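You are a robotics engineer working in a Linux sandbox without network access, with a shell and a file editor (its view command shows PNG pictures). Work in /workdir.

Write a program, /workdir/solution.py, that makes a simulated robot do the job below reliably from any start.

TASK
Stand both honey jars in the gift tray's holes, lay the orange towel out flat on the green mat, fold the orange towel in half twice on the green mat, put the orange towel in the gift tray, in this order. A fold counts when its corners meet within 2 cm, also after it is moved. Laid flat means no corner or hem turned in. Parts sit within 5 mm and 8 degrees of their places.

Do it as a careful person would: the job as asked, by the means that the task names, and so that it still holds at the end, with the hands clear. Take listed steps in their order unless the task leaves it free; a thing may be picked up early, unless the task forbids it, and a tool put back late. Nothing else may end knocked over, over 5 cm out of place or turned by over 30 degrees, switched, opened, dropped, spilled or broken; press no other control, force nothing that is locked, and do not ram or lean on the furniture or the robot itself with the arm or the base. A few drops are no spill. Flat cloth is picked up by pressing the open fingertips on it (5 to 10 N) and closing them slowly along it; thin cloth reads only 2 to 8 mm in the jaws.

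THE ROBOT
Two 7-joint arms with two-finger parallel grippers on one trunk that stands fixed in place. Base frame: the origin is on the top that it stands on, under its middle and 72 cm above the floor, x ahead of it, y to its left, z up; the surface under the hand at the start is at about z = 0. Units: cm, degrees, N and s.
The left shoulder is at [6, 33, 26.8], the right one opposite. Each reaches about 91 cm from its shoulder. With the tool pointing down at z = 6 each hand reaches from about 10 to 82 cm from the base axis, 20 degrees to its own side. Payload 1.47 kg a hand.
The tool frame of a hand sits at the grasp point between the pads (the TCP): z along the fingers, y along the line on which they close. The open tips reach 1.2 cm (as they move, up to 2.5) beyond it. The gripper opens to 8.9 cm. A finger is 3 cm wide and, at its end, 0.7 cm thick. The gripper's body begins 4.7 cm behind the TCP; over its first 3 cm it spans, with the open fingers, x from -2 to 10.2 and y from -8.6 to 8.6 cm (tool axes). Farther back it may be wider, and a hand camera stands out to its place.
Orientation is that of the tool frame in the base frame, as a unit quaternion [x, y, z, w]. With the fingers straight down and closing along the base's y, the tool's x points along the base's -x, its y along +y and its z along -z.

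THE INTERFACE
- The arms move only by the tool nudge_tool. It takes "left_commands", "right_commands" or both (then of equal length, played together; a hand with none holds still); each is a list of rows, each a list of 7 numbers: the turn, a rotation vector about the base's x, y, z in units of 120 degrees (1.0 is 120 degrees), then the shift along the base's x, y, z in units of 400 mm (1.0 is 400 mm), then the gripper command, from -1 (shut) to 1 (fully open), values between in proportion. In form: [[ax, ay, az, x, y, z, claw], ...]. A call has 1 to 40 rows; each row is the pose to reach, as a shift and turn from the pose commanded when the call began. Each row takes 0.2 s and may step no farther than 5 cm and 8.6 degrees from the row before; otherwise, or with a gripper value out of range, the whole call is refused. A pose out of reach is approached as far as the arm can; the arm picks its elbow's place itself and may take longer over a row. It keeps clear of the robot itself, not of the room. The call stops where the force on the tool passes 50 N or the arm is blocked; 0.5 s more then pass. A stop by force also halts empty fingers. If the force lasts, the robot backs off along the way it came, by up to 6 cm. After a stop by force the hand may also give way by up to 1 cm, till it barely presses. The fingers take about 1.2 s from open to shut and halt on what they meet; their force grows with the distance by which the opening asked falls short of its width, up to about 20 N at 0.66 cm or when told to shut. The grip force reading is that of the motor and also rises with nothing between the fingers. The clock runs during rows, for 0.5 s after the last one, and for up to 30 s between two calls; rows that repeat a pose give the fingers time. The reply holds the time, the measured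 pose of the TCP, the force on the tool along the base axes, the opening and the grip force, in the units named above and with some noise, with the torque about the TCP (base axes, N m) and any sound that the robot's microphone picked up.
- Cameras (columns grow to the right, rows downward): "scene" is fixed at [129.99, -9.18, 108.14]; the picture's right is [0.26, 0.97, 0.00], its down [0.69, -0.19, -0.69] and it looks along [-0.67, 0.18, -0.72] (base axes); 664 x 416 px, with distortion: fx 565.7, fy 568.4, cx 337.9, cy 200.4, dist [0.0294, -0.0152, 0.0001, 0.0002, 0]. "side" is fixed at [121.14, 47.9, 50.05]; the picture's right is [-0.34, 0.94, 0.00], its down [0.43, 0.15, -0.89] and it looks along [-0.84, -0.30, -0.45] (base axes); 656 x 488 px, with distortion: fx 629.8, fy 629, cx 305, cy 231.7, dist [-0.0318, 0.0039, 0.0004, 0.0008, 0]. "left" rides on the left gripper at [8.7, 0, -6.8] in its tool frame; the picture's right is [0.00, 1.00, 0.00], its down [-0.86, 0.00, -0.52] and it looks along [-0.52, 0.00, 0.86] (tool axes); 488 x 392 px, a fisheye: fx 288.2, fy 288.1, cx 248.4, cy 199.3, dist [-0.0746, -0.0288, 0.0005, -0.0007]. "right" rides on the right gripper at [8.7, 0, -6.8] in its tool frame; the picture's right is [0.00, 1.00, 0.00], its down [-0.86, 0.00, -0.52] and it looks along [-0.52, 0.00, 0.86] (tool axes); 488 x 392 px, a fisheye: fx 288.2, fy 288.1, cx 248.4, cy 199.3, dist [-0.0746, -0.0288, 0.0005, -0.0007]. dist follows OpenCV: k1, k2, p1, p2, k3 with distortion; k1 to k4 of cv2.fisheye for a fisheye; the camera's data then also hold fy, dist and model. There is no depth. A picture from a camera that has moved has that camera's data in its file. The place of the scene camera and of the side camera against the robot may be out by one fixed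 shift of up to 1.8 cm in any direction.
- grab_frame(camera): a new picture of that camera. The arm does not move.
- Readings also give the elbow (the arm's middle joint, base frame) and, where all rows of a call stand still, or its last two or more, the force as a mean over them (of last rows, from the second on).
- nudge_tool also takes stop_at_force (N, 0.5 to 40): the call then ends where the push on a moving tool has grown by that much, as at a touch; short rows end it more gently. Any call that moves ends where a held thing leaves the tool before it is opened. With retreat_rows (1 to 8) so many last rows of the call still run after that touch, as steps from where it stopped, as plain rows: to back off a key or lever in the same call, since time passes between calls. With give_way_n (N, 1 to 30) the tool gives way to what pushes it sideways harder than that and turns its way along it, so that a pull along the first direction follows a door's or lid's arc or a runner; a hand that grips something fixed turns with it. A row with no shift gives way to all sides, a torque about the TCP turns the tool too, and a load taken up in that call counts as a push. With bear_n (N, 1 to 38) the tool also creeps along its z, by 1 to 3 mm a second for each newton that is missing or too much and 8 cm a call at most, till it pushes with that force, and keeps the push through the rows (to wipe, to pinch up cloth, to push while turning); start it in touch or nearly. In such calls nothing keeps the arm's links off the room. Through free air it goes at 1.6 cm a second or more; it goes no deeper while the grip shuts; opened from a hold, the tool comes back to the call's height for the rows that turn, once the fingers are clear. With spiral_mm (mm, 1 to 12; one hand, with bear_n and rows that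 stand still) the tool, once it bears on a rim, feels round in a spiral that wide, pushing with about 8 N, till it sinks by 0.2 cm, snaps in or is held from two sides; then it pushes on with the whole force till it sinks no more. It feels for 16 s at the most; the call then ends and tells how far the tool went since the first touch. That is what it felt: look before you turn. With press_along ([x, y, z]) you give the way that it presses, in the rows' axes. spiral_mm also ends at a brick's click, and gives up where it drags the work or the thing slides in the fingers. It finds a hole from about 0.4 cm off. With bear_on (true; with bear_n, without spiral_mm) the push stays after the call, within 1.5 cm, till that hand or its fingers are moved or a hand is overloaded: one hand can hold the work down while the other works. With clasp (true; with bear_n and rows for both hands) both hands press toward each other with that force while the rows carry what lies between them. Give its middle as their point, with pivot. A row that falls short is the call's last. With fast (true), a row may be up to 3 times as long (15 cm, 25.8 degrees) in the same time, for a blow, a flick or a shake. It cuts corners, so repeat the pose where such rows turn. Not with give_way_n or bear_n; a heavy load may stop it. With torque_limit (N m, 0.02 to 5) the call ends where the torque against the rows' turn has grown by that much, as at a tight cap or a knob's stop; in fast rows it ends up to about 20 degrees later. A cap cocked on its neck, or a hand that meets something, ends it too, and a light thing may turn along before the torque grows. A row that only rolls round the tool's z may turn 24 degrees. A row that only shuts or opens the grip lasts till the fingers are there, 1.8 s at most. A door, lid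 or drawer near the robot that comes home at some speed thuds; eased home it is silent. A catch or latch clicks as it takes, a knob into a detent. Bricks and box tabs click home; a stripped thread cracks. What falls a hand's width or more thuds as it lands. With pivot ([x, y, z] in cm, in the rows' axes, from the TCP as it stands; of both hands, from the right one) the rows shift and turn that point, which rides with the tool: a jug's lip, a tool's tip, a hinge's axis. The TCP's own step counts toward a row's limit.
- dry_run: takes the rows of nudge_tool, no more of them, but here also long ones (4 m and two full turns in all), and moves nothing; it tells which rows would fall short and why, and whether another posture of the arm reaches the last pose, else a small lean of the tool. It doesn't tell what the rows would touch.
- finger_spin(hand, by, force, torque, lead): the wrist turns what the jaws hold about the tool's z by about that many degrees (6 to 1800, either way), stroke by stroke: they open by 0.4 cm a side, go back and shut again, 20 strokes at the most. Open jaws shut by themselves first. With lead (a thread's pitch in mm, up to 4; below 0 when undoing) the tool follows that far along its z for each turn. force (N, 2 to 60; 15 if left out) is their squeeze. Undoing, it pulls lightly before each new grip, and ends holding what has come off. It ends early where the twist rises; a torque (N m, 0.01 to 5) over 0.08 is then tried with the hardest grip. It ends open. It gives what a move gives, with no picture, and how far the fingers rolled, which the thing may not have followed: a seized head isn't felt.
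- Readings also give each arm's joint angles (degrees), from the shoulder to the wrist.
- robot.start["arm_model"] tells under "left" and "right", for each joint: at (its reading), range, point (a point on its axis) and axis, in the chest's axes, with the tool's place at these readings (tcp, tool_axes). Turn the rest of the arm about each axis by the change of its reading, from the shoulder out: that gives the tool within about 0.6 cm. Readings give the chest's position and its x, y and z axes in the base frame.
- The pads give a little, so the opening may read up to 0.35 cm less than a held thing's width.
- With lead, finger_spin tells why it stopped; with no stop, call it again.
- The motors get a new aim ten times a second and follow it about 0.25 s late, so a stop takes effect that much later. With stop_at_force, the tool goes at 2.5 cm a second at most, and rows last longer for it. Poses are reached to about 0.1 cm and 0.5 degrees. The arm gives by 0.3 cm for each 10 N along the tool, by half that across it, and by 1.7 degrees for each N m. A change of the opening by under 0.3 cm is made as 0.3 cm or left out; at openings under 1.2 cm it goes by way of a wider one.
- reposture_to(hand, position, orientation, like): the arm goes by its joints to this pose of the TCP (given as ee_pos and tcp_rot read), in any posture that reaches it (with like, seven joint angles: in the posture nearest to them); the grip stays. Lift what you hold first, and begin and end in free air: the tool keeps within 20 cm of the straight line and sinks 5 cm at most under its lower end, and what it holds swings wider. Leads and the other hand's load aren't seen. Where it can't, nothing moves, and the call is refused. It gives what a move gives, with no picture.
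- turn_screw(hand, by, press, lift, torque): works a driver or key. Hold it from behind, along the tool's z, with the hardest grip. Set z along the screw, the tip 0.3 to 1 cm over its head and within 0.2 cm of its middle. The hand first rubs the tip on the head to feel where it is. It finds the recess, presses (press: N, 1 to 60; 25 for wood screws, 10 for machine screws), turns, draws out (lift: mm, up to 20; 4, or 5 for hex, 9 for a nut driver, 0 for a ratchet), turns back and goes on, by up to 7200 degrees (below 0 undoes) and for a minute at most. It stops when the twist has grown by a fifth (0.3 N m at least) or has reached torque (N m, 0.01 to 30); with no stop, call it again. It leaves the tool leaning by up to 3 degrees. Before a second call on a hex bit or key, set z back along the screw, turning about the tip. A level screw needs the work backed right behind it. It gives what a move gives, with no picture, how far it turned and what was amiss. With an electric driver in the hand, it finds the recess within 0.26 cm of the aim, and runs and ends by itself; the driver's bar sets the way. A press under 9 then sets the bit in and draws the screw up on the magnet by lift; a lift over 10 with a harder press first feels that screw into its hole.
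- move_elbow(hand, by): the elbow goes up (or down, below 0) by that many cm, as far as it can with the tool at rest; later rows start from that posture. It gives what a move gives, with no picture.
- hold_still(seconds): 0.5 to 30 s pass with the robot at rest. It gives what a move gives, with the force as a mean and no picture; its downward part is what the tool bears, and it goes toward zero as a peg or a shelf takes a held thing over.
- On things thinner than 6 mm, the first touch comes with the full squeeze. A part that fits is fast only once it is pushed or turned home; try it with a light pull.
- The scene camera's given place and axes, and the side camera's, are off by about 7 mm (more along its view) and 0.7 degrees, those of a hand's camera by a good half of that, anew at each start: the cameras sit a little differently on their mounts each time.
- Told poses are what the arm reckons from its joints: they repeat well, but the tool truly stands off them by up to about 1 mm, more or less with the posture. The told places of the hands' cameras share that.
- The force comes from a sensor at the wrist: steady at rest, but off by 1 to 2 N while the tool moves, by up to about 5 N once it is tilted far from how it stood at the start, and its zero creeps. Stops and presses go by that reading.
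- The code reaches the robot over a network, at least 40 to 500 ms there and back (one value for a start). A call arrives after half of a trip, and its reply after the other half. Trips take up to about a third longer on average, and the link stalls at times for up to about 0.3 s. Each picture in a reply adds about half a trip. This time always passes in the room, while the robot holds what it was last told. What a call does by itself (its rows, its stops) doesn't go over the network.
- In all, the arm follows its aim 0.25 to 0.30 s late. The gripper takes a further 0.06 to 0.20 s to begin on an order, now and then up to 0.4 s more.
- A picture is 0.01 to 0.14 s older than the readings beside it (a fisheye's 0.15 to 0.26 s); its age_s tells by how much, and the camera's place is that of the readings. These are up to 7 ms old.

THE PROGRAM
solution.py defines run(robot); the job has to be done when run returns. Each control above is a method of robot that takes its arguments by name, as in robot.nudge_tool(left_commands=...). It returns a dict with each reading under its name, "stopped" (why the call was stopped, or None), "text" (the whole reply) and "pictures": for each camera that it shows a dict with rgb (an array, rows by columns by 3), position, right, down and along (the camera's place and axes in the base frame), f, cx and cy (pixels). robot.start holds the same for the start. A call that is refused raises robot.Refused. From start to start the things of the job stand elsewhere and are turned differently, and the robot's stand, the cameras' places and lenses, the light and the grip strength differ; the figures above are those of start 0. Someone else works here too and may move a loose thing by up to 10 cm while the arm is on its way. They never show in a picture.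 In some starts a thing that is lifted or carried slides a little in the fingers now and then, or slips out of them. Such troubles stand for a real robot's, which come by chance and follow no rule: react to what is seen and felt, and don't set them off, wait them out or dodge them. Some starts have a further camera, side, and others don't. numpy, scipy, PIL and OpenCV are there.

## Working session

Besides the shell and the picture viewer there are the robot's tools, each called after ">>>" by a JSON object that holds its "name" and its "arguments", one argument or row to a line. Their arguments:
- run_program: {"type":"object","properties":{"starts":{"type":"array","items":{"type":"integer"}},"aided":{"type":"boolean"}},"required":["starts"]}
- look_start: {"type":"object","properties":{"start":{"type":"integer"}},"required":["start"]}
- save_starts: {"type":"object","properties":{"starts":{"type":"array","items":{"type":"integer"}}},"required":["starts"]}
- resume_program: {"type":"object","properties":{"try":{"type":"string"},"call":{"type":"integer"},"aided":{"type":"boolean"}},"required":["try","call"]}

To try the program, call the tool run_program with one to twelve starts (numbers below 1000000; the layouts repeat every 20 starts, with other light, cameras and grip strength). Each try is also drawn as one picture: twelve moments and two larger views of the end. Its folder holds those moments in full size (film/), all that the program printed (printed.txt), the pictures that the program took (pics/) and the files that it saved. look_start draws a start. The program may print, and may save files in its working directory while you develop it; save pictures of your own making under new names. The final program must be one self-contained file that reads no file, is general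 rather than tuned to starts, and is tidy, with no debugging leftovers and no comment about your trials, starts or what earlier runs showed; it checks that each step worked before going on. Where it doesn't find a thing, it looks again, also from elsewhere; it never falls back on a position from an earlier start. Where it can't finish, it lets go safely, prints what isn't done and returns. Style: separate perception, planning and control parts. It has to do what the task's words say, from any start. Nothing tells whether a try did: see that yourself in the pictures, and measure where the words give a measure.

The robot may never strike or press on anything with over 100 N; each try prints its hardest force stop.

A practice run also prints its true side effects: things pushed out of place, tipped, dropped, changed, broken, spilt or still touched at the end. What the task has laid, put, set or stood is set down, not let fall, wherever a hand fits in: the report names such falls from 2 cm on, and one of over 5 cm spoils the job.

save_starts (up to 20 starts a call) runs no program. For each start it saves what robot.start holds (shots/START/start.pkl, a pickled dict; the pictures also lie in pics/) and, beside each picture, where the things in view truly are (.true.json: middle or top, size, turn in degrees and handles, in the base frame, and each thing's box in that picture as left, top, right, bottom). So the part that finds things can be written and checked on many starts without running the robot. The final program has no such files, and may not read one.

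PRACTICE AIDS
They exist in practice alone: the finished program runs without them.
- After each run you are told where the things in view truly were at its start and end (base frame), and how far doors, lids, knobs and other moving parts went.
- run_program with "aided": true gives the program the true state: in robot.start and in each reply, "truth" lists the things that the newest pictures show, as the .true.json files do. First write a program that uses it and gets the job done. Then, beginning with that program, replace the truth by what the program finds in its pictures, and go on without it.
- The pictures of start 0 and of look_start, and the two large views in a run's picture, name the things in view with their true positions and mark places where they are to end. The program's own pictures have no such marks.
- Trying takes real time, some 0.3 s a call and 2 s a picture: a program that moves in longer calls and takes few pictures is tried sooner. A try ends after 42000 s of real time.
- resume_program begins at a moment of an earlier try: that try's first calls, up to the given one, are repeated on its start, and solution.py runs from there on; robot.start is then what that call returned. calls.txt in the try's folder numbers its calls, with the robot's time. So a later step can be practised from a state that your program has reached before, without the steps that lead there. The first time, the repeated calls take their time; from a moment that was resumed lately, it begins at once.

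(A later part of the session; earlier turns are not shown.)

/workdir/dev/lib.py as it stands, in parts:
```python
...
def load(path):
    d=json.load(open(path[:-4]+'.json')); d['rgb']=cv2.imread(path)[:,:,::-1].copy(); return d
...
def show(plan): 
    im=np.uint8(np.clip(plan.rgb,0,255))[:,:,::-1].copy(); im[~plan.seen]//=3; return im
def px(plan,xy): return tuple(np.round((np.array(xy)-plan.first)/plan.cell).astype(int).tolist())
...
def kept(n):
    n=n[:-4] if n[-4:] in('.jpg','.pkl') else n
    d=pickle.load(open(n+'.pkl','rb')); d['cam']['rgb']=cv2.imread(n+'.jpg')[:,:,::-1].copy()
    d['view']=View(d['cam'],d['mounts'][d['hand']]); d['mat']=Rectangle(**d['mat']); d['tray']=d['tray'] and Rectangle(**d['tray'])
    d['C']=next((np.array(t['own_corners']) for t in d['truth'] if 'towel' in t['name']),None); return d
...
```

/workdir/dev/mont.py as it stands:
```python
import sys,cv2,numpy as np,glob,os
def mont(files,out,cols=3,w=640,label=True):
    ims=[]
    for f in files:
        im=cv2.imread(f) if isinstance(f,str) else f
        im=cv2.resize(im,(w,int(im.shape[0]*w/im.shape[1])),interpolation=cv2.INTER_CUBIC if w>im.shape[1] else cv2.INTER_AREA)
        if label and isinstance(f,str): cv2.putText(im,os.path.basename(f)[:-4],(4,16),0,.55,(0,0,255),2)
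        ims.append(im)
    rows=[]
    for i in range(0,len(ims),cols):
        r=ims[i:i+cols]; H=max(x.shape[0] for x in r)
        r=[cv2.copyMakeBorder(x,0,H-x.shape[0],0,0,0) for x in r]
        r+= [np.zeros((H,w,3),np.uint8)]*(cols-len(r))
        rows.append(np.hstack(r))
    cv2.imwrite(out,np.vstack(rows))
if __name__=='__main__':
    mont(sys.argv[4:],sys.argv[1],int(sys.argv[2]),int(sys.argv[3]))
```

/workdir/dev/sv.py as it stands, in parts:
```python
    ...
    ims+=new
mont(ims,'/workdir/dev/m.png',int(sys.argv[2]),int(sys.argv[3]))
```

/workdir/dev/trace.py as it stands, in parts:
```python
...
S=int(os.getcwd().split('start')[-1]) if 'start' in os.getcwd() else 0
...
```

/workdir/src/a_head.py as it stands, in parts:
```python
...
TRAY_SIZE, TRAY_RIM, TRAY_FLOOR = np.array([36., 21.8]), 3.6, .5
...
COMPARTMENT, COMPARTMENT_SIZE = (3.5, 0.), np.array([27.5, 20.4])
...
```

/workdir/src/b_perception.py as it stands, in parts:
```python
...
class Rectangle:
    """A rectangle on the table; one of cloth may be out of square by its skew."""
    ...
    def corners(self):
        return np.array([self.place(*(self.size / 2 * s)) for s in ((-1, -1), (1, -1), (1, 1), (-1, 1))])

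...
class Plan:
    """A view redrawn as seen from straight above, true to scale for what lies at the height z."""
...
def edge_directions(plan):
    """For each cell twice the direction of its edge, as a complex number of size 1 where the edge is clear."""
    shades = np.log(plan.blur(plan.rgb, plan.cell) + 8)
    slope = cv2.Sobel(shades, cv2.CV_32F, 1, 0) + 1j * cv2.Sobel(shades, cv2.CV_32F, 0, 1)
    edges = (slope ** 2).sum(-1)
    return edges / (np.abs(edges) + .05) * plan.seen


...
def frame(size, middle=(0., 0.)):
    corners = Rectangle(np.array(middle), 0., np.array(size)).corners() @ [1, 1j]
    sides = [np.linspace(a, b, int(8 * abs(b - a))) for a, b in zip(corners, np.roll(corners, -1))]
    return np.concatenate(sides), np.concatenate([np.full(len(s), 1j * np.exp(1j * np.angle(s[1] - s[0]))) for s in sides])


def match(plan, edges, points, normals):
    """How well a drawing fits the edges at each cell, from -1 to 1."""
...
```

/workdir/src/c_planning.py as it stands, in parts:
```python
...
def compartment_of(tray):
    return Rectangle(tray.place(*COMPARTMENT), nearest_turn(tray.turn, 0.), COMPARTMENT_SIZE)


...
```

```bash
cd /workdir; cat dev/s.py; cat dev/lib.py; ls; ls dev; nproc; free -g
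```

```text
"""compact digest of the logs of a run: s.py 031 [start...]"""
import re,sys,glob,json,numpy as np
fs=sorted(glob.glob(f'/workdir/runs/{sys.argv[1]}_start*/log.txt'),key=lambda f:int(f.split('start')[-1].split('/')[0]))
for f in fs:
    s=f.split('start')[-1].split('/')[0]
    if sys.argv[2:] and s not in sys.argv[2:]: continue
    out=[]; R=[json.loads(l) for l in open(f.replace('log.txt','data.jsonl'))]; rects=iter([r for r in R if r['tag']=='rect'])
    for l in open(f):
        w=l.split()
        if len(w)<2: continue
        m=re.search(r'C(\[\[.*?\]\]) o([\d.]+) top([-\d.]+)',l); C=np.array(json.loads(m.group(1))) if m else None
        H={h:(np.array(json.loads(p)),float(x)) for h,p,x in re.findall(r'([lr])(\[[-\d.,]+\]) w(-?[\d.]+)',l)}
        k=w[1]; at='@'+w[0].split('.')[0]
        if k=='note': out.append(' '.join(w[2:]).replace('|','\n   '))
        if k=='tip' and C is not None:
            tip=np.array(re.findall(r'-?\d+\.?\d*',l.split('tip')[1])[:2],float); t='t%.0f'%np.linalg.norm(C[:,:2]-tip,axis=1).min()
            if not out or not re.fullmatch(r't\d+',out[-1]): out.append(t)
        if k in('gather','scoop'): out.append(('w' if k=='gather' else 'scoop')+'/'.join('%d'%(100*h[1]+.5) for h in H.values() if h[0][2]<7.5 and h[1]<3))
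        if k=='stretch': out.append('S%.0f'%float(w[2]))
        if k=='shortfall': out.pop(); out.append('sf(%s,%s)'%tuple('%.1f'%float(x) for x in w[2:4]))
        if k in('press_open','take_spine') and C is not None: out.append(k[:2]+'%.1f'%max(np.linalg.norm(a-b) for a in C for b in C))
        if k=='sides': out.append('<'+','.join(re.findall(r'-?\d+\.?\d*',l.split('sides')[1]))+'>')
        if k=='lift_middle' and w[2]!='True': out.append('UNEVEN'+at)
        if k=='rectangle':
            r=next(rects); t=''
            if r['C']:
                c=np.array(r['C']); d=lambda i,j:np.linalg.norm(c[i]-c[j]); a=np.prod(r['size'])
                t=' o%.2f'%r['open'] if a>1000 else ' F1=%.1f,%.1f'%(d(1,2),d(0,3)) if a>500 else ' F2=%.1f'%max(d(i,j) for i in range(4) for j in range(4))
            out.append('[%.1fx%.1f f%.1f%s%s]'%(*r['R'][3:5],r['flaw'],t,at))
        if k=='!!': out.append('!!'+w[2]+':'+' '.join(l.split(w[2],1)[1].split(' l[')[0].split(';')[0].split()[-4:])+at)
        if k=='stop:' and 'left the tool' not in l: out.append('stop('+' '.join(l.split(' l[')[0].split(';')[0].split()[-3:])+')'+at)
        if k in('trail','smooth_corner','keep_towel_in'): out.append({'trail':'tr','smooth_corner':'iron','keep_towel_in':'keep'}[k])
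        if k=='reposture' and float(w[0])>20: out.append('R'+w[2][0])
        if k in('spread','pack','right_jar'): out.append(k.upper())
        if k=='END': out.append('END'+at+('' if C is None else ' %.1f z%.0f'%(max(np.linalg.norm(a-b) for a in C for b in C),C[:,2].min())))
        if 'Error' in l or 'Setback:' in l: out.append(l.strip()[:150])
    print(s+':',*out)
import glob,json,sys,os,time
for f in ('a_head','b_perception','c_planning','d_control'):
    if os.path.exists(f'/workdir/src/{f}.py'): exec(open(f'/workdir/src/{f}.py').read())
sys.path.insert(0,'/workdir/dev')
from mont import mont
def load(path):
    d=json.load(open(path[:-4]+'.json')); d['rgb']=cv2.imread(path)[:,:,::-1].copy(); return d
def truth(s):
    T=[]
    for f in glob.glob(f'/workdir/shots/{s%20}/pics/*.true.json'): T+=json.load(open(f))['things']
    g=lambda n,k:[np.array(x) for x in {tuple(t[k][:2]) for t in T if n in t['name'] and k in t}]
    return dict(mat=g('mat','top')[0],jars=g('jar','centre'),tray=g('tray','centre')[0],heap=g('towel','centre')[0])
def show(plan): 
    im=np.uint8(np.clip(plan.rgb,0,255))[:,:,::-1].copy(); im[~plan.seen]//=3; return im
def px(plan,xy): return tuple(np.round((np.array(xy)-plan.first)/plan.cell).astype(int).tolist())
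np.set_printoptions(precision=2,suppress=True,linewidth=200)

import pickle
def kept(n):
    n=n[:-4] if n[-4:] in('.jpg','.pkl') else n
    d=pickle.load(open(n+'.pkl','rb')); d['cam']['rgb']=cv2.imread(n+'.jpg')[:,:,::-1].copy()
    d['view']=View(d['cam'],d['mounts'][d['hand']]); d['mat']=Rectangle(**d['mat']); d['tray']=d['tray'] and Rectangle(**d['tray'])
    d['C']=next((np.array(t['own_corners']) for t in d['truth'] if 'towel' in t['name']),None); return d
def kept_at(run,s,t): return kept(max(f for f in glob.glob(f'/workdir/keep/{run}_start{s}/*.jpg') if float(os.path.basename(f)[:-4])<=t+1.))
def ray(v,p):
    d=(np.array(p,float)-v.centre)/v.focus; off=np.linalg.norm(d); A=np.linspace(0,1.2,240); return unit(np.r_[d/off*np.tan(np.interp(off,v.bend(A),A)),1.]@v.axes)
def tri(*vp):
    M=[np.eye(3)-np.outer(ray(v,p),ray(v,p)) for v,p in vp]; x=np.linalg.solve(sum(M),sum(m@v.origin for m,(v,p) in zip(M,vp))); return x,np.linalg.norm(M[0]@(x-vp[0][0].origin))
data.jsonl
dev
keep
log.txt
pics
runs
shots
solution.py
src
start0
a.txt
all0.png
all1.png
base0.py
build.sh
cam.py
cn.py
e1.py
e10.py
e11.py
e12.py
e13.py
e14.py
e15.py
e16.py
e17.py
e2.py
e3.py
e4.py
e5.py
e6.py
e7.py
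e8.py
e9.py
ed.py
edge.py
ev.sh
f1.py
f2.py
ir.py
jarpics.pkl
kin.py
l.sh
last.sh
lib.py
lids.pkl
lp.py
lq.py
m.png
mont.py
mq.py
neg.npy
pk.py
pos.npy
pv.py
q.py
queue.json
s.py
s2.py
sil.py
sj.sh
sq.py
st.py
sv.py
t1.py
t10.py
t11.py
t12.py
t13.py
t14.py
t15.py
t16.py
t17.py
t18.py
t19.py
t2.py
t20.py
t21.py
t22.py
t3.py
t4.py
t5.py
t6.py
t7.py
t8.py
t9.py
tr.py
trace.py
x1.py
x2.py
x3.py
x4.py
y1.py
y2.py
y2lib.py
y3.py
y4.py
y5.py
y6.py
zc.py
zc2.py
2
               total        used        free      shared  buff/cache   available
Mem:               3           0           3           0           0           3
Swap:              0           0           0
```

View /workdir/start0/pics/000_scene.png

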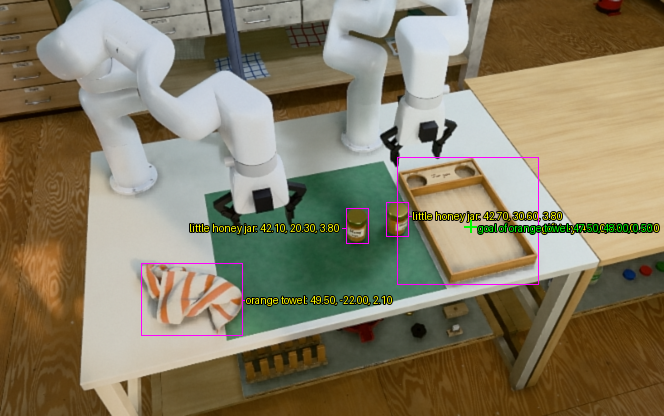

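```bash
cd /workdir && cat dev/tr.py dev/t22.py; cat shots/0/pics/*scene*.true.json | head -c 3000; ls keep | tail -30
```

```text
"""tr.py RUN : packets in the tray against the truth"""
exec(open('/workdir/dev/lib.py').read())
for f in sorted(glob.glob(f'/workdir/keep/{sys.argv[1]}_start*/*.pkl')):
    d=pickle.load(open(f,'rb'))
    if abs(d['cam']['position'][2]-31)>.6 or d['cam']['position'][1]<38: continue
    d=kept(f); T={t['name']+('t' if 'top' in t else ''):t for t in d['truth']}
    tw=next((t for t in d['truth'] if 'towel' in t['name']),None); top=next(t['top'] for t in d['truth'] if 'tray' in t['name'] and 'top' in t)
    if not tw or tw['centre'][1]<35: continue
    r=compartment_of(d['tray']); cp=find_compartment(d['view'],r); c=towel_in_tray(d['view'],cp); R=c.rectangle(PACKET_SIZE)
    print(f[-14:-6],'rough',r.middle-top[:2],'fine',cp.middle-top[:2],'off',R.middle-cp.middle,'true',np.array(tw['centre'][:2])-top[:2],R.size,'%.1f f%.1f'%(R.turn,c.flaw(R)))
exec(open('/workdir/dev/lib.py').read())
np.set_printoptions(precision=1)
for run in sys.argv[1:]:
  for f in sorted(glob.glob(f'runs/{run}_start*/data.jsonl')):
    new=False
    for r in map(json.loads,open(f)):
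        if r['tag']=='spread': new=r['R'][4]
        if r['tag']=='rect' and 500<np.prod(r['size'])<1000 and new:
            d=kept(r['pic']); S=towel_on_mat(d['view'],d['mat'],d['brink'],.6); R=S.rectangle(np.array([21.5,31.5])); C=d['C']; o=np.argsort(C[:,1])
            print(f.split('start')[1][:3],new,np.array([2*S.sides(R.crosswise(),e).sum()-new for e in(-1,1)]),np.array([S.sides(R,e).sum() for e in(-1,1)]),'true',np.abs(C[o[0]]-C[o[1]]),np.abs(C[o[2]]-C[o[3]])); new=False
{"time_s": 0.0, "things": [{"name": "little honey jar", "centre": [42.1, 20.3, 3.8], "size": [5.2, 5.2, 7.6], "yaw": 66.0, "tilt": 0, "foot_top_z": [0.0, 7.6], "box": [346, 208, 368, 243]}, {"name": "little honey jar", "centre": [42.7, 30.6, 3.8], "size": [5.2, 5.2, 7.6], "yaw": 115.0, "tilt": 0, "foot_top_z": [0.0, 7.6], "box": [386, 202, 408, 236]}, {"name": "orange towel", "centre": [49.5, -22.0, 2.1], "corners": [[42.9, -31.1, 3.9], [61.4, -16.7, 0.7], [53.9, -10.2, 2.0], [38.7, -31.2, 0.6]], "top_z": 5.6, "own_corners": [[38.7, -31.2, 0.6], [40.2, -22.8, 0.1], [61.4, -16.7, 0.7], [45.2, -26.2, 5.6]], "lies_open": 0.2, "box": [141, 263, 242, 335]}, {"name": "green mat", "top": [40.0, 10.5, 0.0], "size": [51.0, 46.0], "yaw": 90.0}, {"name": "gift tray", "top": [47.5, 48.0, 0.5], "size": [20.4, 27.5], "yaw": 90.0}, {"name": "gift tray", "centre": [44.0, 48.0, 1.8], "size": [22.0, 36.0, 3.6], "yaw": 90.0, "tilt": 0, "foot_top_z": [0.0, 3.6], "box": [397, 157, 538, 284]}]}099_start69
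100_start100
100_start101
100_start102
100_start103
100_start104
100_start107
100_start109
100_start111
100_start113
100_start116
100_start117
100_start119
101_start104
102_start120
102_start121
102_start122
102_start123
102_start125
102_start127
102_start128
102_start129
102_start131
102_start132
102_start134
102_start136
103_start120
104_start120
105_start120
106_start131
```

```bash
cd /workdir && python3 dev/tr.py 102; python3 dev/tr.py 105; python3 dev/s.py 102 | cut -c1-1500
```

```text
120/0567 rough [-0.43 -0.31] fine [-0.08 -0.41] off [-0.39 -1.  ] true [-0.3 -1. ] [17.72 15.89] 15.3 f0.9
120/0595 rough [-0.4  -0.06] fine [-0.2  -0.46] off [-0.3  -0.96] true [-0.3 -1. ] [17.75 15.88] 15.1 f1.0
120/1086 rough [-0.39 -0.  ] fine [-0.04 -0.4 ] off [-1.06  1.14] true [-1.3  1.1] [19.64 14.64] -6.6 f1.7
120/1116 rough [-0.39 -0.  ] fine [-0.04 -0.4 ] off [-0.79  0.85] true [-1.2  0.8] [20.1  14.59] -1.7 f1.3
120/1146 rough [-0.39 -0.  ] fine [-0.19 -0.55] off [-0.61  0.27] true [-1.1  0.3] [19.99 16.04] 10.8 f1.8
121/0500 rough [-0.2  -0.47] fine [ 0.   -0.27] off [-0.3   1.68] true [-0.9  1.2] [20.18 16.13] -2.7 f1.8
121/0530 rough [-0.2  -0.47] fine [ 0.   -0.42] off [-0.15  0.98] true [-0.7  0.5] [20.38 15.8 ] -4.3 f1.4
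121/0559 rough [-0.2  -0.47] fine [ 0.   -0.42] off [-0.16  0.77] true [-0.7  0.3] [20.25 15.81] -2.6 f1.3
121/0588 rough [-0.2  -0.47] fine [ 0.   -0.42] off [-0.11  0.69] true [-0.7  0.2] [20.27 15.81] -2.1 f1.3
121/0615 rough [-0.18 -0.38] fine [ 0.17 -0.33] off [-0.27  0.62] true [-0.7  0.2] [20.28 15.84] -2.1 f1.3
123/0665 rough [-0.23  0.  ] fine [-0.03 -0.25] off [-0.23  1.31] true [-0.5  0.8] [21.11 15.94] -0.3 f0.6
123/0697 rough [-0.23  0.  ] fine [-0.03 -0.25] off [-0.21  1.22] true [-0.4  0.7] [21.23 15.99] -0.1 f0.6
123/0711 rough [-0.23  0.  ] fine [-0.03 -0.25] off [-0.17  1.15] true [-0.4  0.6] [21.27 15.9 ] -0.5 f0.6
123/0725 rough [-0.23  0.  ] fine [-0.03 -0.25] off [-0.19  1.01] true [-0.4  0.5] [21.35 15.83] -0.8 f0.5
129/1035 rough [-0.63 -0.22] fine [ 0.02 -0.17] off [-2.24 -0.5 ] true [-1.3 -0.8] [16.78 14.55] 1.3 f3.6
131/0567 rough [-1.22 -0.03] fine [-0.42 -0.28] off [-1.42  0.17] true [-2.2 -0.4] [21.14 15.81] 3.6 f1.0
131/0606 rough [-0.83 -0.02] fine [-0.03 -0.27] off [-1.61  0.19] true [-2.2 -0.4] [21.09 15.85] 3.4 f1.5
131/1059 rough [-0.16  0.19] fine [ 0.04 -0.21] off [-1.08 -0.47] true [-0.5 -0.4] [16.92 14.47] 9.6 f3.4
134/0529 rough [-0.36 -0.13] fine [-0.01 -0.38] off [-0.63  1.78] true [-1.2  1.4] [21.02 15.86] -2.5 f1.5
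134/0560 rough [-0.36 -0.13] fine [-0.01 -0.38] off [-0.65  1.45] true [-1.2  1. ] [21.09 15.91] -2.1 f1.3
134/0592 rough [-0.36 -0.13] fine [-0.01 -0.53] off [-0.61  1.46] true [-1.1  0.9] [21.02 15.95] -1.2 f1.3
134/0606 rough [-0.36 -0.13] fine [-0.01 -0.53] off [-0.61  1.46] true [-1.1  0.9] [21.03 15.93] -1.1 f1.3
120/0565 rough [-0.39 -0.  ] fine [-0.04 -0.4 ] off [-1.18  2.04] true [-1.4  1.8] [21.2  15.53] -7.0 f1.3
120: !!take_jar:not in the fingers@87 RIGHT_JAR w80 t3 w36 tr t0 w40 S45 t3 w36/32 S36 [20.8x42.4 f0.7 o0.83@290] [31.6x43.1 f0.9 o1.00@315] Rr iron [31.5x43.1 f0.5 o1.00@340] SPREAD w28/24 Rl Rr [21.5x32.0 f0.4 F1=1.1,0.5@390] <10.7,10.9> <10.8,10.9> <16.1,16.1> w36/52 <12.8,12.> <12.7,12.5> Rl [16.1x22.1 f0.7 F2=2.5@436] pr1.8 pr1.8 Rr [21.9x16.1 f0.6 F2=1.9@485] sf(1.6,-0.1) sf(0.3,0.7) pr2.0 pr1.6 [22.0x16.1 f0.7 F2=1.6@506] sf(1.3,0.0) sf(0.3,0.7) [22.0x16.1 f0.7 F2=1.6@515] w96 ta1.7 [17.8x16.0 f1.0 F2=1.6@567] !!pack:neatly in the tray@567 Rl keep 
    [17.8x15.9 f1.1 F2=1.6@595] w44 t20 w40 tr t0 w44 S42 t0 w36/28 S35 [23.0x38.0 f1.8 o0.69@748] [31.5x40.8 f3.5 o0.92@774] iron iron iron iron [31.1x42.6 f0.6 o0.98@826] SPREAD w32/24 Rl Rr [21.5x31.8 f0.5 F1=1.5,0.7@874] <10.7,10.9> <10.8,10.9> <16.2,16.2> w24/112 <14.3,12.9> <13.5,13.3> UNEVEN@894 [21.5x27.2 f1.2 F1=1.3,0.4@904] <14.7,14.5> <12.7,13.5> [21.5x32.0 f0.6 F1=1.5,0.7@918] <16.,15.9> <15.8,16.9> w24/40 <13.7,12.7> <13.2,12.9> Rl [16.3x21.6 f0.9 F2=2.7@964] pr1.9 pr1.7 Rr [21.4x16.4 f0.8 F2=2.0@1012] sf(1.9,0.2) sf(0.8,0.8) pr1.9 pr1.7 [21.4x16.4 f0.8 F2=1.7@1030] sf(1.5,0.6) sf(0.8,0.8) [21.4x16.4 f0.9 F2=1.7@1040] w48 ta1.6 [19.7x14.7 f1.7 F2=1.9@1086] pr1.8 pr1.5 [20.1x14.8 f1.3 F2=1.9@1116] pr2.0 pr4.9 [20.1x16.1 f1.6 F2=5.4@1146] pr5.5 !!press_open:thing left the tool@1162 Rl END@1173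 5.5 z1
121: w72 t0 w20 tr t0 w36 S47 t0 w24/28 S40 [31.5x42.6 f0.9 o0.92@248] [31.6x43.2 f0.6 o0.99@270] Rr iron [31.5x43.2 f0.5 o0.98@297] SPREAD w28/28 Rl Rr [21.6x31.9 f0.3 F1=0.9,1.2@344] <10.9,10.9> <10.8,10.9> <16.2,16.1> w28/44 <13.,12.8> <12.8,12.8> Rl [16.2x21.9 f1.1 F2=2.3@389] pr1.9 pr1.6 Rr [21.7x16.3 f1.0 F2=1.7@440] sf(1.2,0.6) sf(0.2,0.3) [21.7x16.2 f1.0 F2=1.7@449] w64 ta1.6 [20.3x16.0 f1.6 F2=1.7@500] pr1.6 pr1.4 [20.5x15.9 f1.4 F2=1.3@530] pr1.3 pr1.3 [20.4x15.9 f1.3 F2=1.3@559] pr1.3 pr1.3 [20.4x15.9 f1.3 F2=1.3@588] !!pack:neatly in the tray@588 keep 
    [20.4x15.9 f1.3 F2=1.3@615] w40 t0 w24 tr t1 w28 S41 t0 w28/28 S37 [31.5x31.8 f2.2 o0.44@769] !!spread:did not open out@769 Rl keep END@796 17.3 z0
122: w81 t3 w29 tr t2 w43 S37 Rl keep t1 w67 tr t1 Rr t3 w104 tr !!take_long_hem:thing left the tool@308 keep 
    t7 w72 t0 w93 S43 t0 w72/23 S41 [36.6x27.7 f6.4 o0.09@438] !!spread:did not open out@438 keep 
    t0 w23 tr t3 w52 S43 t0 w23/29 S38 [23.4x42.3 f0.7 o0.81@587] [31.5x42.9 f1.0 o0.98@612] Rl Rr iron [31.1x43.1 f0.7 o0.98@642] iron [31.1x43.1 f0.9 o0.97@661] !!spread:does not lie flat@661 END@668 53.3 z0
123: w112 t0 !!gather:thing left the tool@152 t1 !!gather:the fingers are empty@175 t0 !!gather:the fingers are empty@192 Rr keep 
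    t0 !!gather:the fingers are empty@221 t0 !!gather:the fingers are empty@245 t0 !!gather:the fingers are empty@267 keep 
    t1 !!gather:the fingers are empty@296 t1 w25 t0 w28 S47 t0 w25/28 S37 [31.5x42.3 f2.1 o0.85@413] [31.4x43.0 f0.5 o0.99@436] iron iron [31.4x43.1 f0.5 o1.00@464] SPREAD w28/31 Rl Rr [21.5x31.9 f0.4 F1=1.1,0.8@513] <10.8,10.9> <10.8,10.9> <16.2,16.2> w47/47 <13.,12.7> <12.7,12.> Rl [16.2x21.8 f0.4 F2=1.6@560] pr1.5 pr1.2 Rr [21.7x16.2 f0.3 F2=1.3@609] sf(1.3,0.6) sf(0.2,0.5) [21.7x16.2 f0.3 F2=1.3@618] w53 ta1.5 [21.2x16.1 f0.6 F2=1.6@665] pr1.5 pr1.2 [21.3x16.1 f0.6 F2=1.0@697] sf(0.8,1.0) sf(0.1,-0.1) [21.3x16.0 f0.5 F2=0.9@711] sf(0.8,1.3) sf(0.1,-0.0) [21.4x16.0 f0.5 F2=0.9@725] sf(0.6,1.2) sf(0.0,-0.0) PACK Rl END@735 0.9 z1
125: w60 t3 w29 tr t1 w19 S40 t1 w24/24 S42 keep !!take_long_hem:hold a long hem@250 keep 
    t7 w60 tr t5 w29 tr t8 w29 S36 Rl keep t1 w29 tr t0 w29 S47 t0 w29/29 S35 [21.7x42.0 f2.2 o0.86@510] [31.5x43.1 f0.7 o0.98@534] iron iron iron [31.2x43.4 f0.2 o0.99@578] SPREAD w29/29 Rl Rr [21.5x32.0 f0.4 F1=1.6,3.0@628] <10.8,10.9> <10.8,10.9> <16.4,16.2> w41/48 <12.6,12.6> <12.9,12.8> Rl [16.2x22.0 f0.5 F2=3.2@672] pr2.7 pr2.6 Rr [21.9x16.2 f0.4 F2=2.8@723] sf(1.9,-0.2) sf(0.5,0.5) !!press_open:thing left the tool@732 END@740 2.6 z0
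127: w65 t5 w24 tr t1 w20 S44 t0 w24/27 S38 [31.5x39.2 f0.7 o0.69@287] [31.1x39.5 f0.3 o0.90@312] !!spread:does not lie flat@312 Rl Rr keep 
    t0 w24 t3 w27 S47 t2 w24/20 S39 [31.5x42.6 f0.9 o0.81@451] [31.5x42.9 f1.1 o0.99@475] iron iron [31.5x43.2 f0.3 o0.98@508] iron iron [31.5x43.3 f0.3 o0.98@540] !!spread:does not lie flat@540 Rl keep 
    t1 w27 t1 w27 S46 t3 w31/31 S36 [31.5x42.0 f1.0 o0.78@678] [31.5x42.9 f0.6 o0.99@702] iron iron [31.5x43.2 f0.6 o0.99@734] iron iron [31.5x43.1 f0.6 o0.99@767] !!spread:does not lie flat@767 Rl END@774 53.5 z0
128: w68 t0 !!gather:the fingers are empty@173 t0 w29 tr t0 w21 S47 t0 w32/25 S36 [31.5x42.6 f0.9 o0.88@301] [31.5x43.1 f0.6 o0.99@327] Rl Rr iron [31.1x43.0 f0.7 o0.99@356] SPREAD w25/25 Rl Rr [21.6x31.3 f0.3 F1=0.7,0.5@414] <10.9,10.8> <10.8,10.9> <15.8,15.7> w55/29 <13.,12.6> <13.8,12.9> UNEVEN@435 [21.7x26.3 f1.0 F1=0.8,0.3@447] <12.4,13.2> <13.6,13.6> [21.6x31.2 f1.0 F1=0.8,0.2@462] <15.7,16.4> <15.2,15.2> [21.6x31.8 f0.4 F1=0.7,0.4@476] <15.6,16.4> <16.1,15.8> w47/25 <12.9,12.6> <13.3,12.7> UNEVEN@497 [21.6x25.7 f0.7 F1=0.6,0.2@509] <12.8,12.7> <12.9,13.2> [21.5x30.9 f1.3 F1=0.6,0.3@524] <16.1,15.9> <14.6,15.1> [21.6x31.8 f0.3 F1=0.6,0.4@538] <16.1,16.> <15.6,16.2> w40/29 <11.1,12.5> <13.7,12.8> UNEVEN@559 !!fold:not come up evenly@566 keep 
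    t0 w32 t1 w25 S47 t0 w21/25 S38 [31.5x42.6 f2.0 o0.87@702] [31.7x43.2 f2.0 o0.98@728] iron iron iron [31.0x43.1 f1.1 o0.97@775] iron [31.1x43.2 f0.9 o0.97@794] !!spread:does not lie flat@794 Rr END@802 52.8 z0
129: !!move_jar:thing left the tool@69 RIGHT_JAR !!take_jar:not in the fingers@241 RIGHT_JAR RIGHT_JAR w141 t0 !!gather:the fingers are empty@438 t0 w29 tr t1 w29 S47 t0 w35/35 S37 [31.5x37.7 f0.9 o0.79@570] [31.7x38.7 f1.3 o0.89@597] !!spread:does not lie flat@597 Rl keep 
    t0 w35 t4 w32 S42 t0 w35/16 S38 [31.5x42.8 f1.3 o0.85@731] [31.5x42.7 f1.5 o0.98@756] iron iron [31.1x43.1 f0.5 o0.98@790] SPREAD w29/29 Rl Rr [21.5x31.7 f0.3 F1=1.3,0.3@841] <10.9,10.9> <10.7,10.9> <16.,16.> w51/56 <12.7,12.6> <12.6,12.3> Rl [16.1x22.0 f0.8 F2=2.5@892] pr2.3 pr2.1 Rr [21.8x16.2 f0.6 F2=3.3@944] sf(2.5,-0.7) sf(0.4,0.4) pr2.5 pr2.2 [21.8x16.2 f0.5 F2=2.2@967] sf(1.4,0.3) sf(0.3,0.4) [21.7x16.2 f0.5 F2=2.2@978] Rl w64 ta2.4 [16.9x14.6 f3.5 F2=2.5@1035] !!pack:neatly in the tray@1035 Rl END@1047 2.5 z1
131: w72 t0 w22 tr !!take_long_hem:thing left the tool@161 Rr keep 
    t0 w29 t0 w29 S47 t0 w25/25 S36 [31.5x42.3 f0.8 o0.86@288] [31.4x42.9 f0.5 o0.98@312] iron [31.4x43.1 f0.4 o0.98@330] SPREAD w25/29 Rl Rr [21.5x32.0 f0.4 F1=1.1,1.6@382] <10.8,10.9> <10.8,10.9> <16.2,16.2> w29/43 <13.,12.6> <13.,12.6> Rl [16.1x21.9 f1.0 F2=2.3@429] pr1.5 pr1.2 Rr [21.6x16.1 f0.9 F2=2.1@477] sf(1.9,-0.4) sf(0.5,-0.2) pr1.4 pr1.1 [21.5x16.1 f0.9 F2=1.1@498] sf(1.1,0.3) sf(0.5,-0.1) [21.6x16.1 f1.0 F2=1.1@508] Rl w61 ta1.4 [23.6x15.9 f1.5 F2=1.3@567] stop(from after the)@573 !!press_open:from after the stop)@573 Rl keep 
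    [23.2x15.9 f1.4 F2=1.3@606] w115 t0 w29 tr t0 w29 S47 t0 !!gather:the fingers are empty@745 t0 w29/32 S35 [31.5x42.2 f0.9 o0.86@792] [31.6x43.1 f0.9 o1.00@815] iron iron [31.3x43.2 f0.4 o0.99@846] SPREAD w29/29 Rl Rr [21.5x31.5 f0.3 F1=0.5,0.3@900] <10.8,10.9> <10.7,10.8> <15.9,16.1> w43/65 <12.7,12.7> <12.9,13.5> Rl [16.1x21.9 f0.3 F2=2.0@947] pr1.9 pr1.8 Rr [21.7x16.1 f0.3 F2=1.8@996] sf(1.0,1.0) sf(0.3,0.4) [21.6x16.1 f0.3 F2=1.8@1005] w65 ta2.3 [17.1x14.5 f3.2 F2=2.5@1059] !!pack:neatly in the tray@1059 Rl END@1068 2.5 z1
132: !!take_jar:not in the fingers@57 RIGHT_JAR w59 t0 !!gather:the fingers are empty@222 t0 w23 tr t0 w20 S47 !!take_long_hem:thing left the tool@296 Rr keep 
    t0 w29 S46 t0 w23/23 S34 [31.5x33.5 f2.2 o0.74@402] !!spread:did not open out@402 Rl keep 
    t1 w40 tr t0 w23 S47 t0 w23/23 S35 [21.8x42.5 f1.4 o0.83@536] [31.4x43.1 f1.3 o0.98@558] Rr Rl iron iron [31.1x43.0 f0.7 o0.97@595] SPREAD w29/29 Rl Rr [21.7x31.4 f0.3 F1=0.6,2.9@648] <10.8,10.9> <10.9,11.> <16.,16.> w49/23 <13.7,12.7> <14.3,13.7> UNEVEN@666 [21.7x26.4 f1.0 F1=1.3,2.8@677] <13.1,12.9> <13.8,13.4> [21.6x30.9 f1.1 F1=1.3,2.7@689] <16.3,15.8> <15.2,14.8> [21.7x31.9 f0.4 F1=0.7,2.9@701] <16.1,16.> <16.2,16.> w40/29 <13.,12.8> <14.9,13.9> UNEVEN@719 [21.6x28.1 f0.8 F1=1.5,2.8@730] <14.,13.9> <14.5,14.3> [21.6x31.3 f0.9 F1=1.4,2.9@742] <16.1,16.1> <15.1,15.6> [21.7x31.9 f0.3 F1=0.9,2.9@754] <16.,16.1> <15.8,16.3> w43/40 <13.3,12.4> <12.6,12.4> Rl [16.8x22.0 f1.1 F2=3.7@796] !!fold:fold do not meet@796 END@802 3.7 z0
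134: w66 t1 !!gather:the fingers are empty@154 t0 w31 tr t0 w74 S47 t0 w23/23 S35 [31.5x42.6 f0.5 o0.87@265] [31.6x43.2 f0.6 o0.99@288] iron iron [31.5x43.2 f0.4 o0.99@318] SPREAD w27/27 Rl Rr [21.5x32.1 f0.3 F1=0.9,0.9@366] <10.8,10.9> <10.8,10.9> <16.4,16.2> w20/55 <13.2,12.5> <13.1,12.2> Rl [16.1x21.7 f1.1 F2=1.6@412] pr1.4 pr1.3 Rr [21.7x16.2 f1.1 F2=1.5@461] sf(1.1,0.6) sf(0.3,-0.0) [21.7x16.2 f1.1 F2=1.5@471] w55 ta1.5 [21.1x16.1 f1.4 F2=1.4@529] pr1.4 pr1.2 [21.1x16.1 f1.2 F2=1.2@560] sf(0.3,1.6) sf(0.3,-0.3) pr1.2 pr1.3 [21.1x16.1 f1.1 F2=1.3@592] sf(0.2,1.2) sf(0.2,-0.1) [21.1x16.1 f1.1 F2=1.2@606] sf(0.2,1.1) sf(0.2,-0.2) PACK Rl END@615 1.2 z1
136: w80 t0 w20 tr t0 w32 S47 t0 w16/28 S40 [31.5x42.5 f0.8 o0.81@271] [31.4x42.8 f0.8 o0.99@293] iron iron [31.3x43.0 f0.6 o0.98@324] iron [31.3x43.0 f0.5 o0.98@343] !!spread:does not lie flat@343 Rl keep 
    t0 w24 t0 w28 S43 t2 w36/28 S40 !!spread:where it should be@465 Rl keep 
    t5 w28 tr t2 Rr t1 w28 tr t0 w28 S45 t0 w16/28 S37 [31.5x42.3 f1.7 o0.73@654] [28.5x42.6 f1.9 o0.88@678] iron iron [28.4x42.9 f2.0 o0.89@708] iron [28.3x43.0 f1.8 o0.89@726] !!spread:does not lie flat@726 Rl END@733 50.1 z0
```

```bash
cd /workdir && cat > dev/t23.py <<'EOF'
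exec(open('/workdir/dev/lib.py').read())
ims=[]
for f in sorted(glob.glob(f'/workdir/keep/10[025]_start*/*.pkl')):
    d=pickle.load(open(f,'rb'))
    if abs(d['cam']['position'][2]-31)>.6 or d['cam']['position'][1]<38: continue
    d=kept(f); top=next((t['top'] for t in d['truth'] if 'tray' in t['name'] and 'top' in t),None)
    tw=next((t for t in d['truth'] if 'towel' in t['name']),None)
    if not tw or tw['centre'][1]<35: continue
    r=compartment_of(d['tray']); v=d['view']; spin=np.exp(1j*np.radians(r.turn)); out=[]; S=[]
    for z,size,mid in ((TRAY_FLOOR,COMPARTMENT_SIZE,(0,0)),(TRAY_RIM,COMPARTMENT_SIZE,(0,0)),(TRAY_RIM,(36,22),(-3.5,0))):
        plan=Plan(v,r.middle,24.,z); s=match(plan,edge_directions(plan),*(p*spin for p in frame(size,mid))); S.append(s)
        near=np.linalg.norm(plan.xy-r.middle,axis=-1)<2
        out.append('%s %.2f'%(plan.xy[np.unravel_index((s*near).argmax(),s.shape)]-top[:2],(s*near).max()))
    s=sum(S)/3; out.append('%s %.2f'%(plan.xy[np.unravel_index(s.argmax(),s.shape)]-top[:2],s.max()))
    print(f[-14:-6],*out,sep=' | ')
    if len(ims)<60: 
        plan=Plan(v,top[:2],17.,TRAY_FLOOR,.07); im=show(plan); cv2.polylines(im,[np.array([px(plan,c) for c in Rectangle(np.array(top[:2]),0.,COMPARTMENT_SIZE).corners()])],True,(0,255,0),1); ims.append(im)
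cv2.imwrite('/workdir/dev/m.png',np.hstack([ims[i] for i in (6,12,20)]))
EOF
python3 dev/t23.py
```

```text
120/0567 | [ 0.02 -0.46] 0.85 | [-0.88 -1.06] 0.79 | [-1.78 -0.31] 0.57 | [-0.13 -0.31] 0.68
120/0595 | [-0.1  -0.51] 0.89 | [-0.85 -0.96] 0.79 | [-1.9  -0.21] 0.57 | [-0.1  -0.36] 0.71
120/1086 | [-0.09 -0.45] 0.91 | [-0.84 -0.15] 0.79 | [-1.89 -0.3 ] 0.57 | [-0.09 -0.3 ] 0.72
120/1116 | [-0.09 -0.45] 0.90 | [-0.69 -0.15] 0.80 | [-1.89 -0.3 ] 0.57 | [-0.09 -0.3 ] 0.72
120/1146 | [-0.09 -0.45] 0.91 | [-0.84 -1.05] 0.80 | [-1.89 -0.3 ] 0.57 | [-0.09 -0.3 ] 0.72
121/0500 | [-0.05 -0.32] 0.87 | [-0.8  -0.02] 0.76 | [-1.85 -0.17] 0.53 | [-0.05 -0.17] 0.68
121/0530 | [ 0.1  -0.32] 0.87 | [-0.8  -0.02] 0.78 | [-1.7  -0.17] 0.54 | [-0.05 -0.17] 0.68
121/0559 | [ 0.1  -0.32] 0.87 | [-0.8  -0.02] 0.78 | [-1.7  -0.17] 0.53 | [-0.05 -0.17] 0.69
121/0588 | [ 0.1  -0.32] 0.86 | [-0.8  -0.02] 0.76 | [-1.85 -0.17] 0.53 | [ 0.1  -0.17] 0.68
121/0615 | [ 0.12 -0.38] 0.86 | [-0.78 -0.08] 0.76 | [-1.83 -0.23] 0.53 | [ 0.12 -0.23] 0.68
123/0665 | [-0.08 -0.3 ] 0.89 | [-0.68  0.  ] 0.81 | [-1.73 -0.15] 0.54 | [-0.08 -0.15] 0.72
123/0697 | [ 0.07 -0.3 ] 0.88 | [-0.23  0.  ] 0.82 | [-0.98 -0.15] 0.54 | [-0.08 -0.15] 0.74
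123/0711 | [ 0.07 -0.3 ] 0.88 | [-0.23  0.  ] 0.81 | [-0.08 -0.15] 0.54 | [-0.08 -0.15] 0.74
123/0725 | [-0.08 -0.3 ] 0.89 | [-0.68  0.  ] 0.80 | [-1.73 -0.15] 0.54 | [-0.08 -0.15] 0.72
129/1035 | [-0.03 -0.22] 0.86 | [-0.78  0.53] 0.79 | [-1.68  0.08] 0.53 | [-0.03  0.08] 0.67
131/0567 | [-0.32 -0.33] 0.86 | [-0.02  0.12] 0.69 | [ 0.43 -0.03] 0.55 | [-0.17 -0.03] 0.67
131/0606 | [-0.08 -0.17] 0.90 | [-0.08  0.13] 0.69 | [-2.18 -0.02] 0.55 | [-0.08 -0.02] 0.70
131/1059 | [ 0.14 -0.26] 0.89 | [-0.76  0.04] 0.80 | [-1.66 -0.11] 0.55 | [-0.01 -0.11] 0.70
134/0529 | [-0.06 -0.43] 0.88 | [-0.66 -0.13] 0.80 | [-1.71 -0.28] 0.56 | [-0.06 -0.28] 0.73
134/0560 | [-0.06 -0.43] 0.89 | [-0.66 -0.13] 0.80 | [-1.71 -0.28] 0.56 | [-0.06 -0.28] 0.72
134/0592 | [-0.06 -0.43] 0.88 | [-0.66 -0.13] 0.80 | [-1.71 -0.28] 0.55 | [-0.06 -0.28] 0.73
134/0606 | [-0.06 -0.43] 0.90 | [-0.66 -0.13] 0.80 | [-1.86 -0.28] 0.56 | [-0.06 -0.28] 0.73
120/0565 | [-0.09 -0.45] 0.88 | [-0.69  0.6 ] 0.80 | [-1.89 -0.3 ] 0.57 | [-0.09 -0.3 ] 0.72
```

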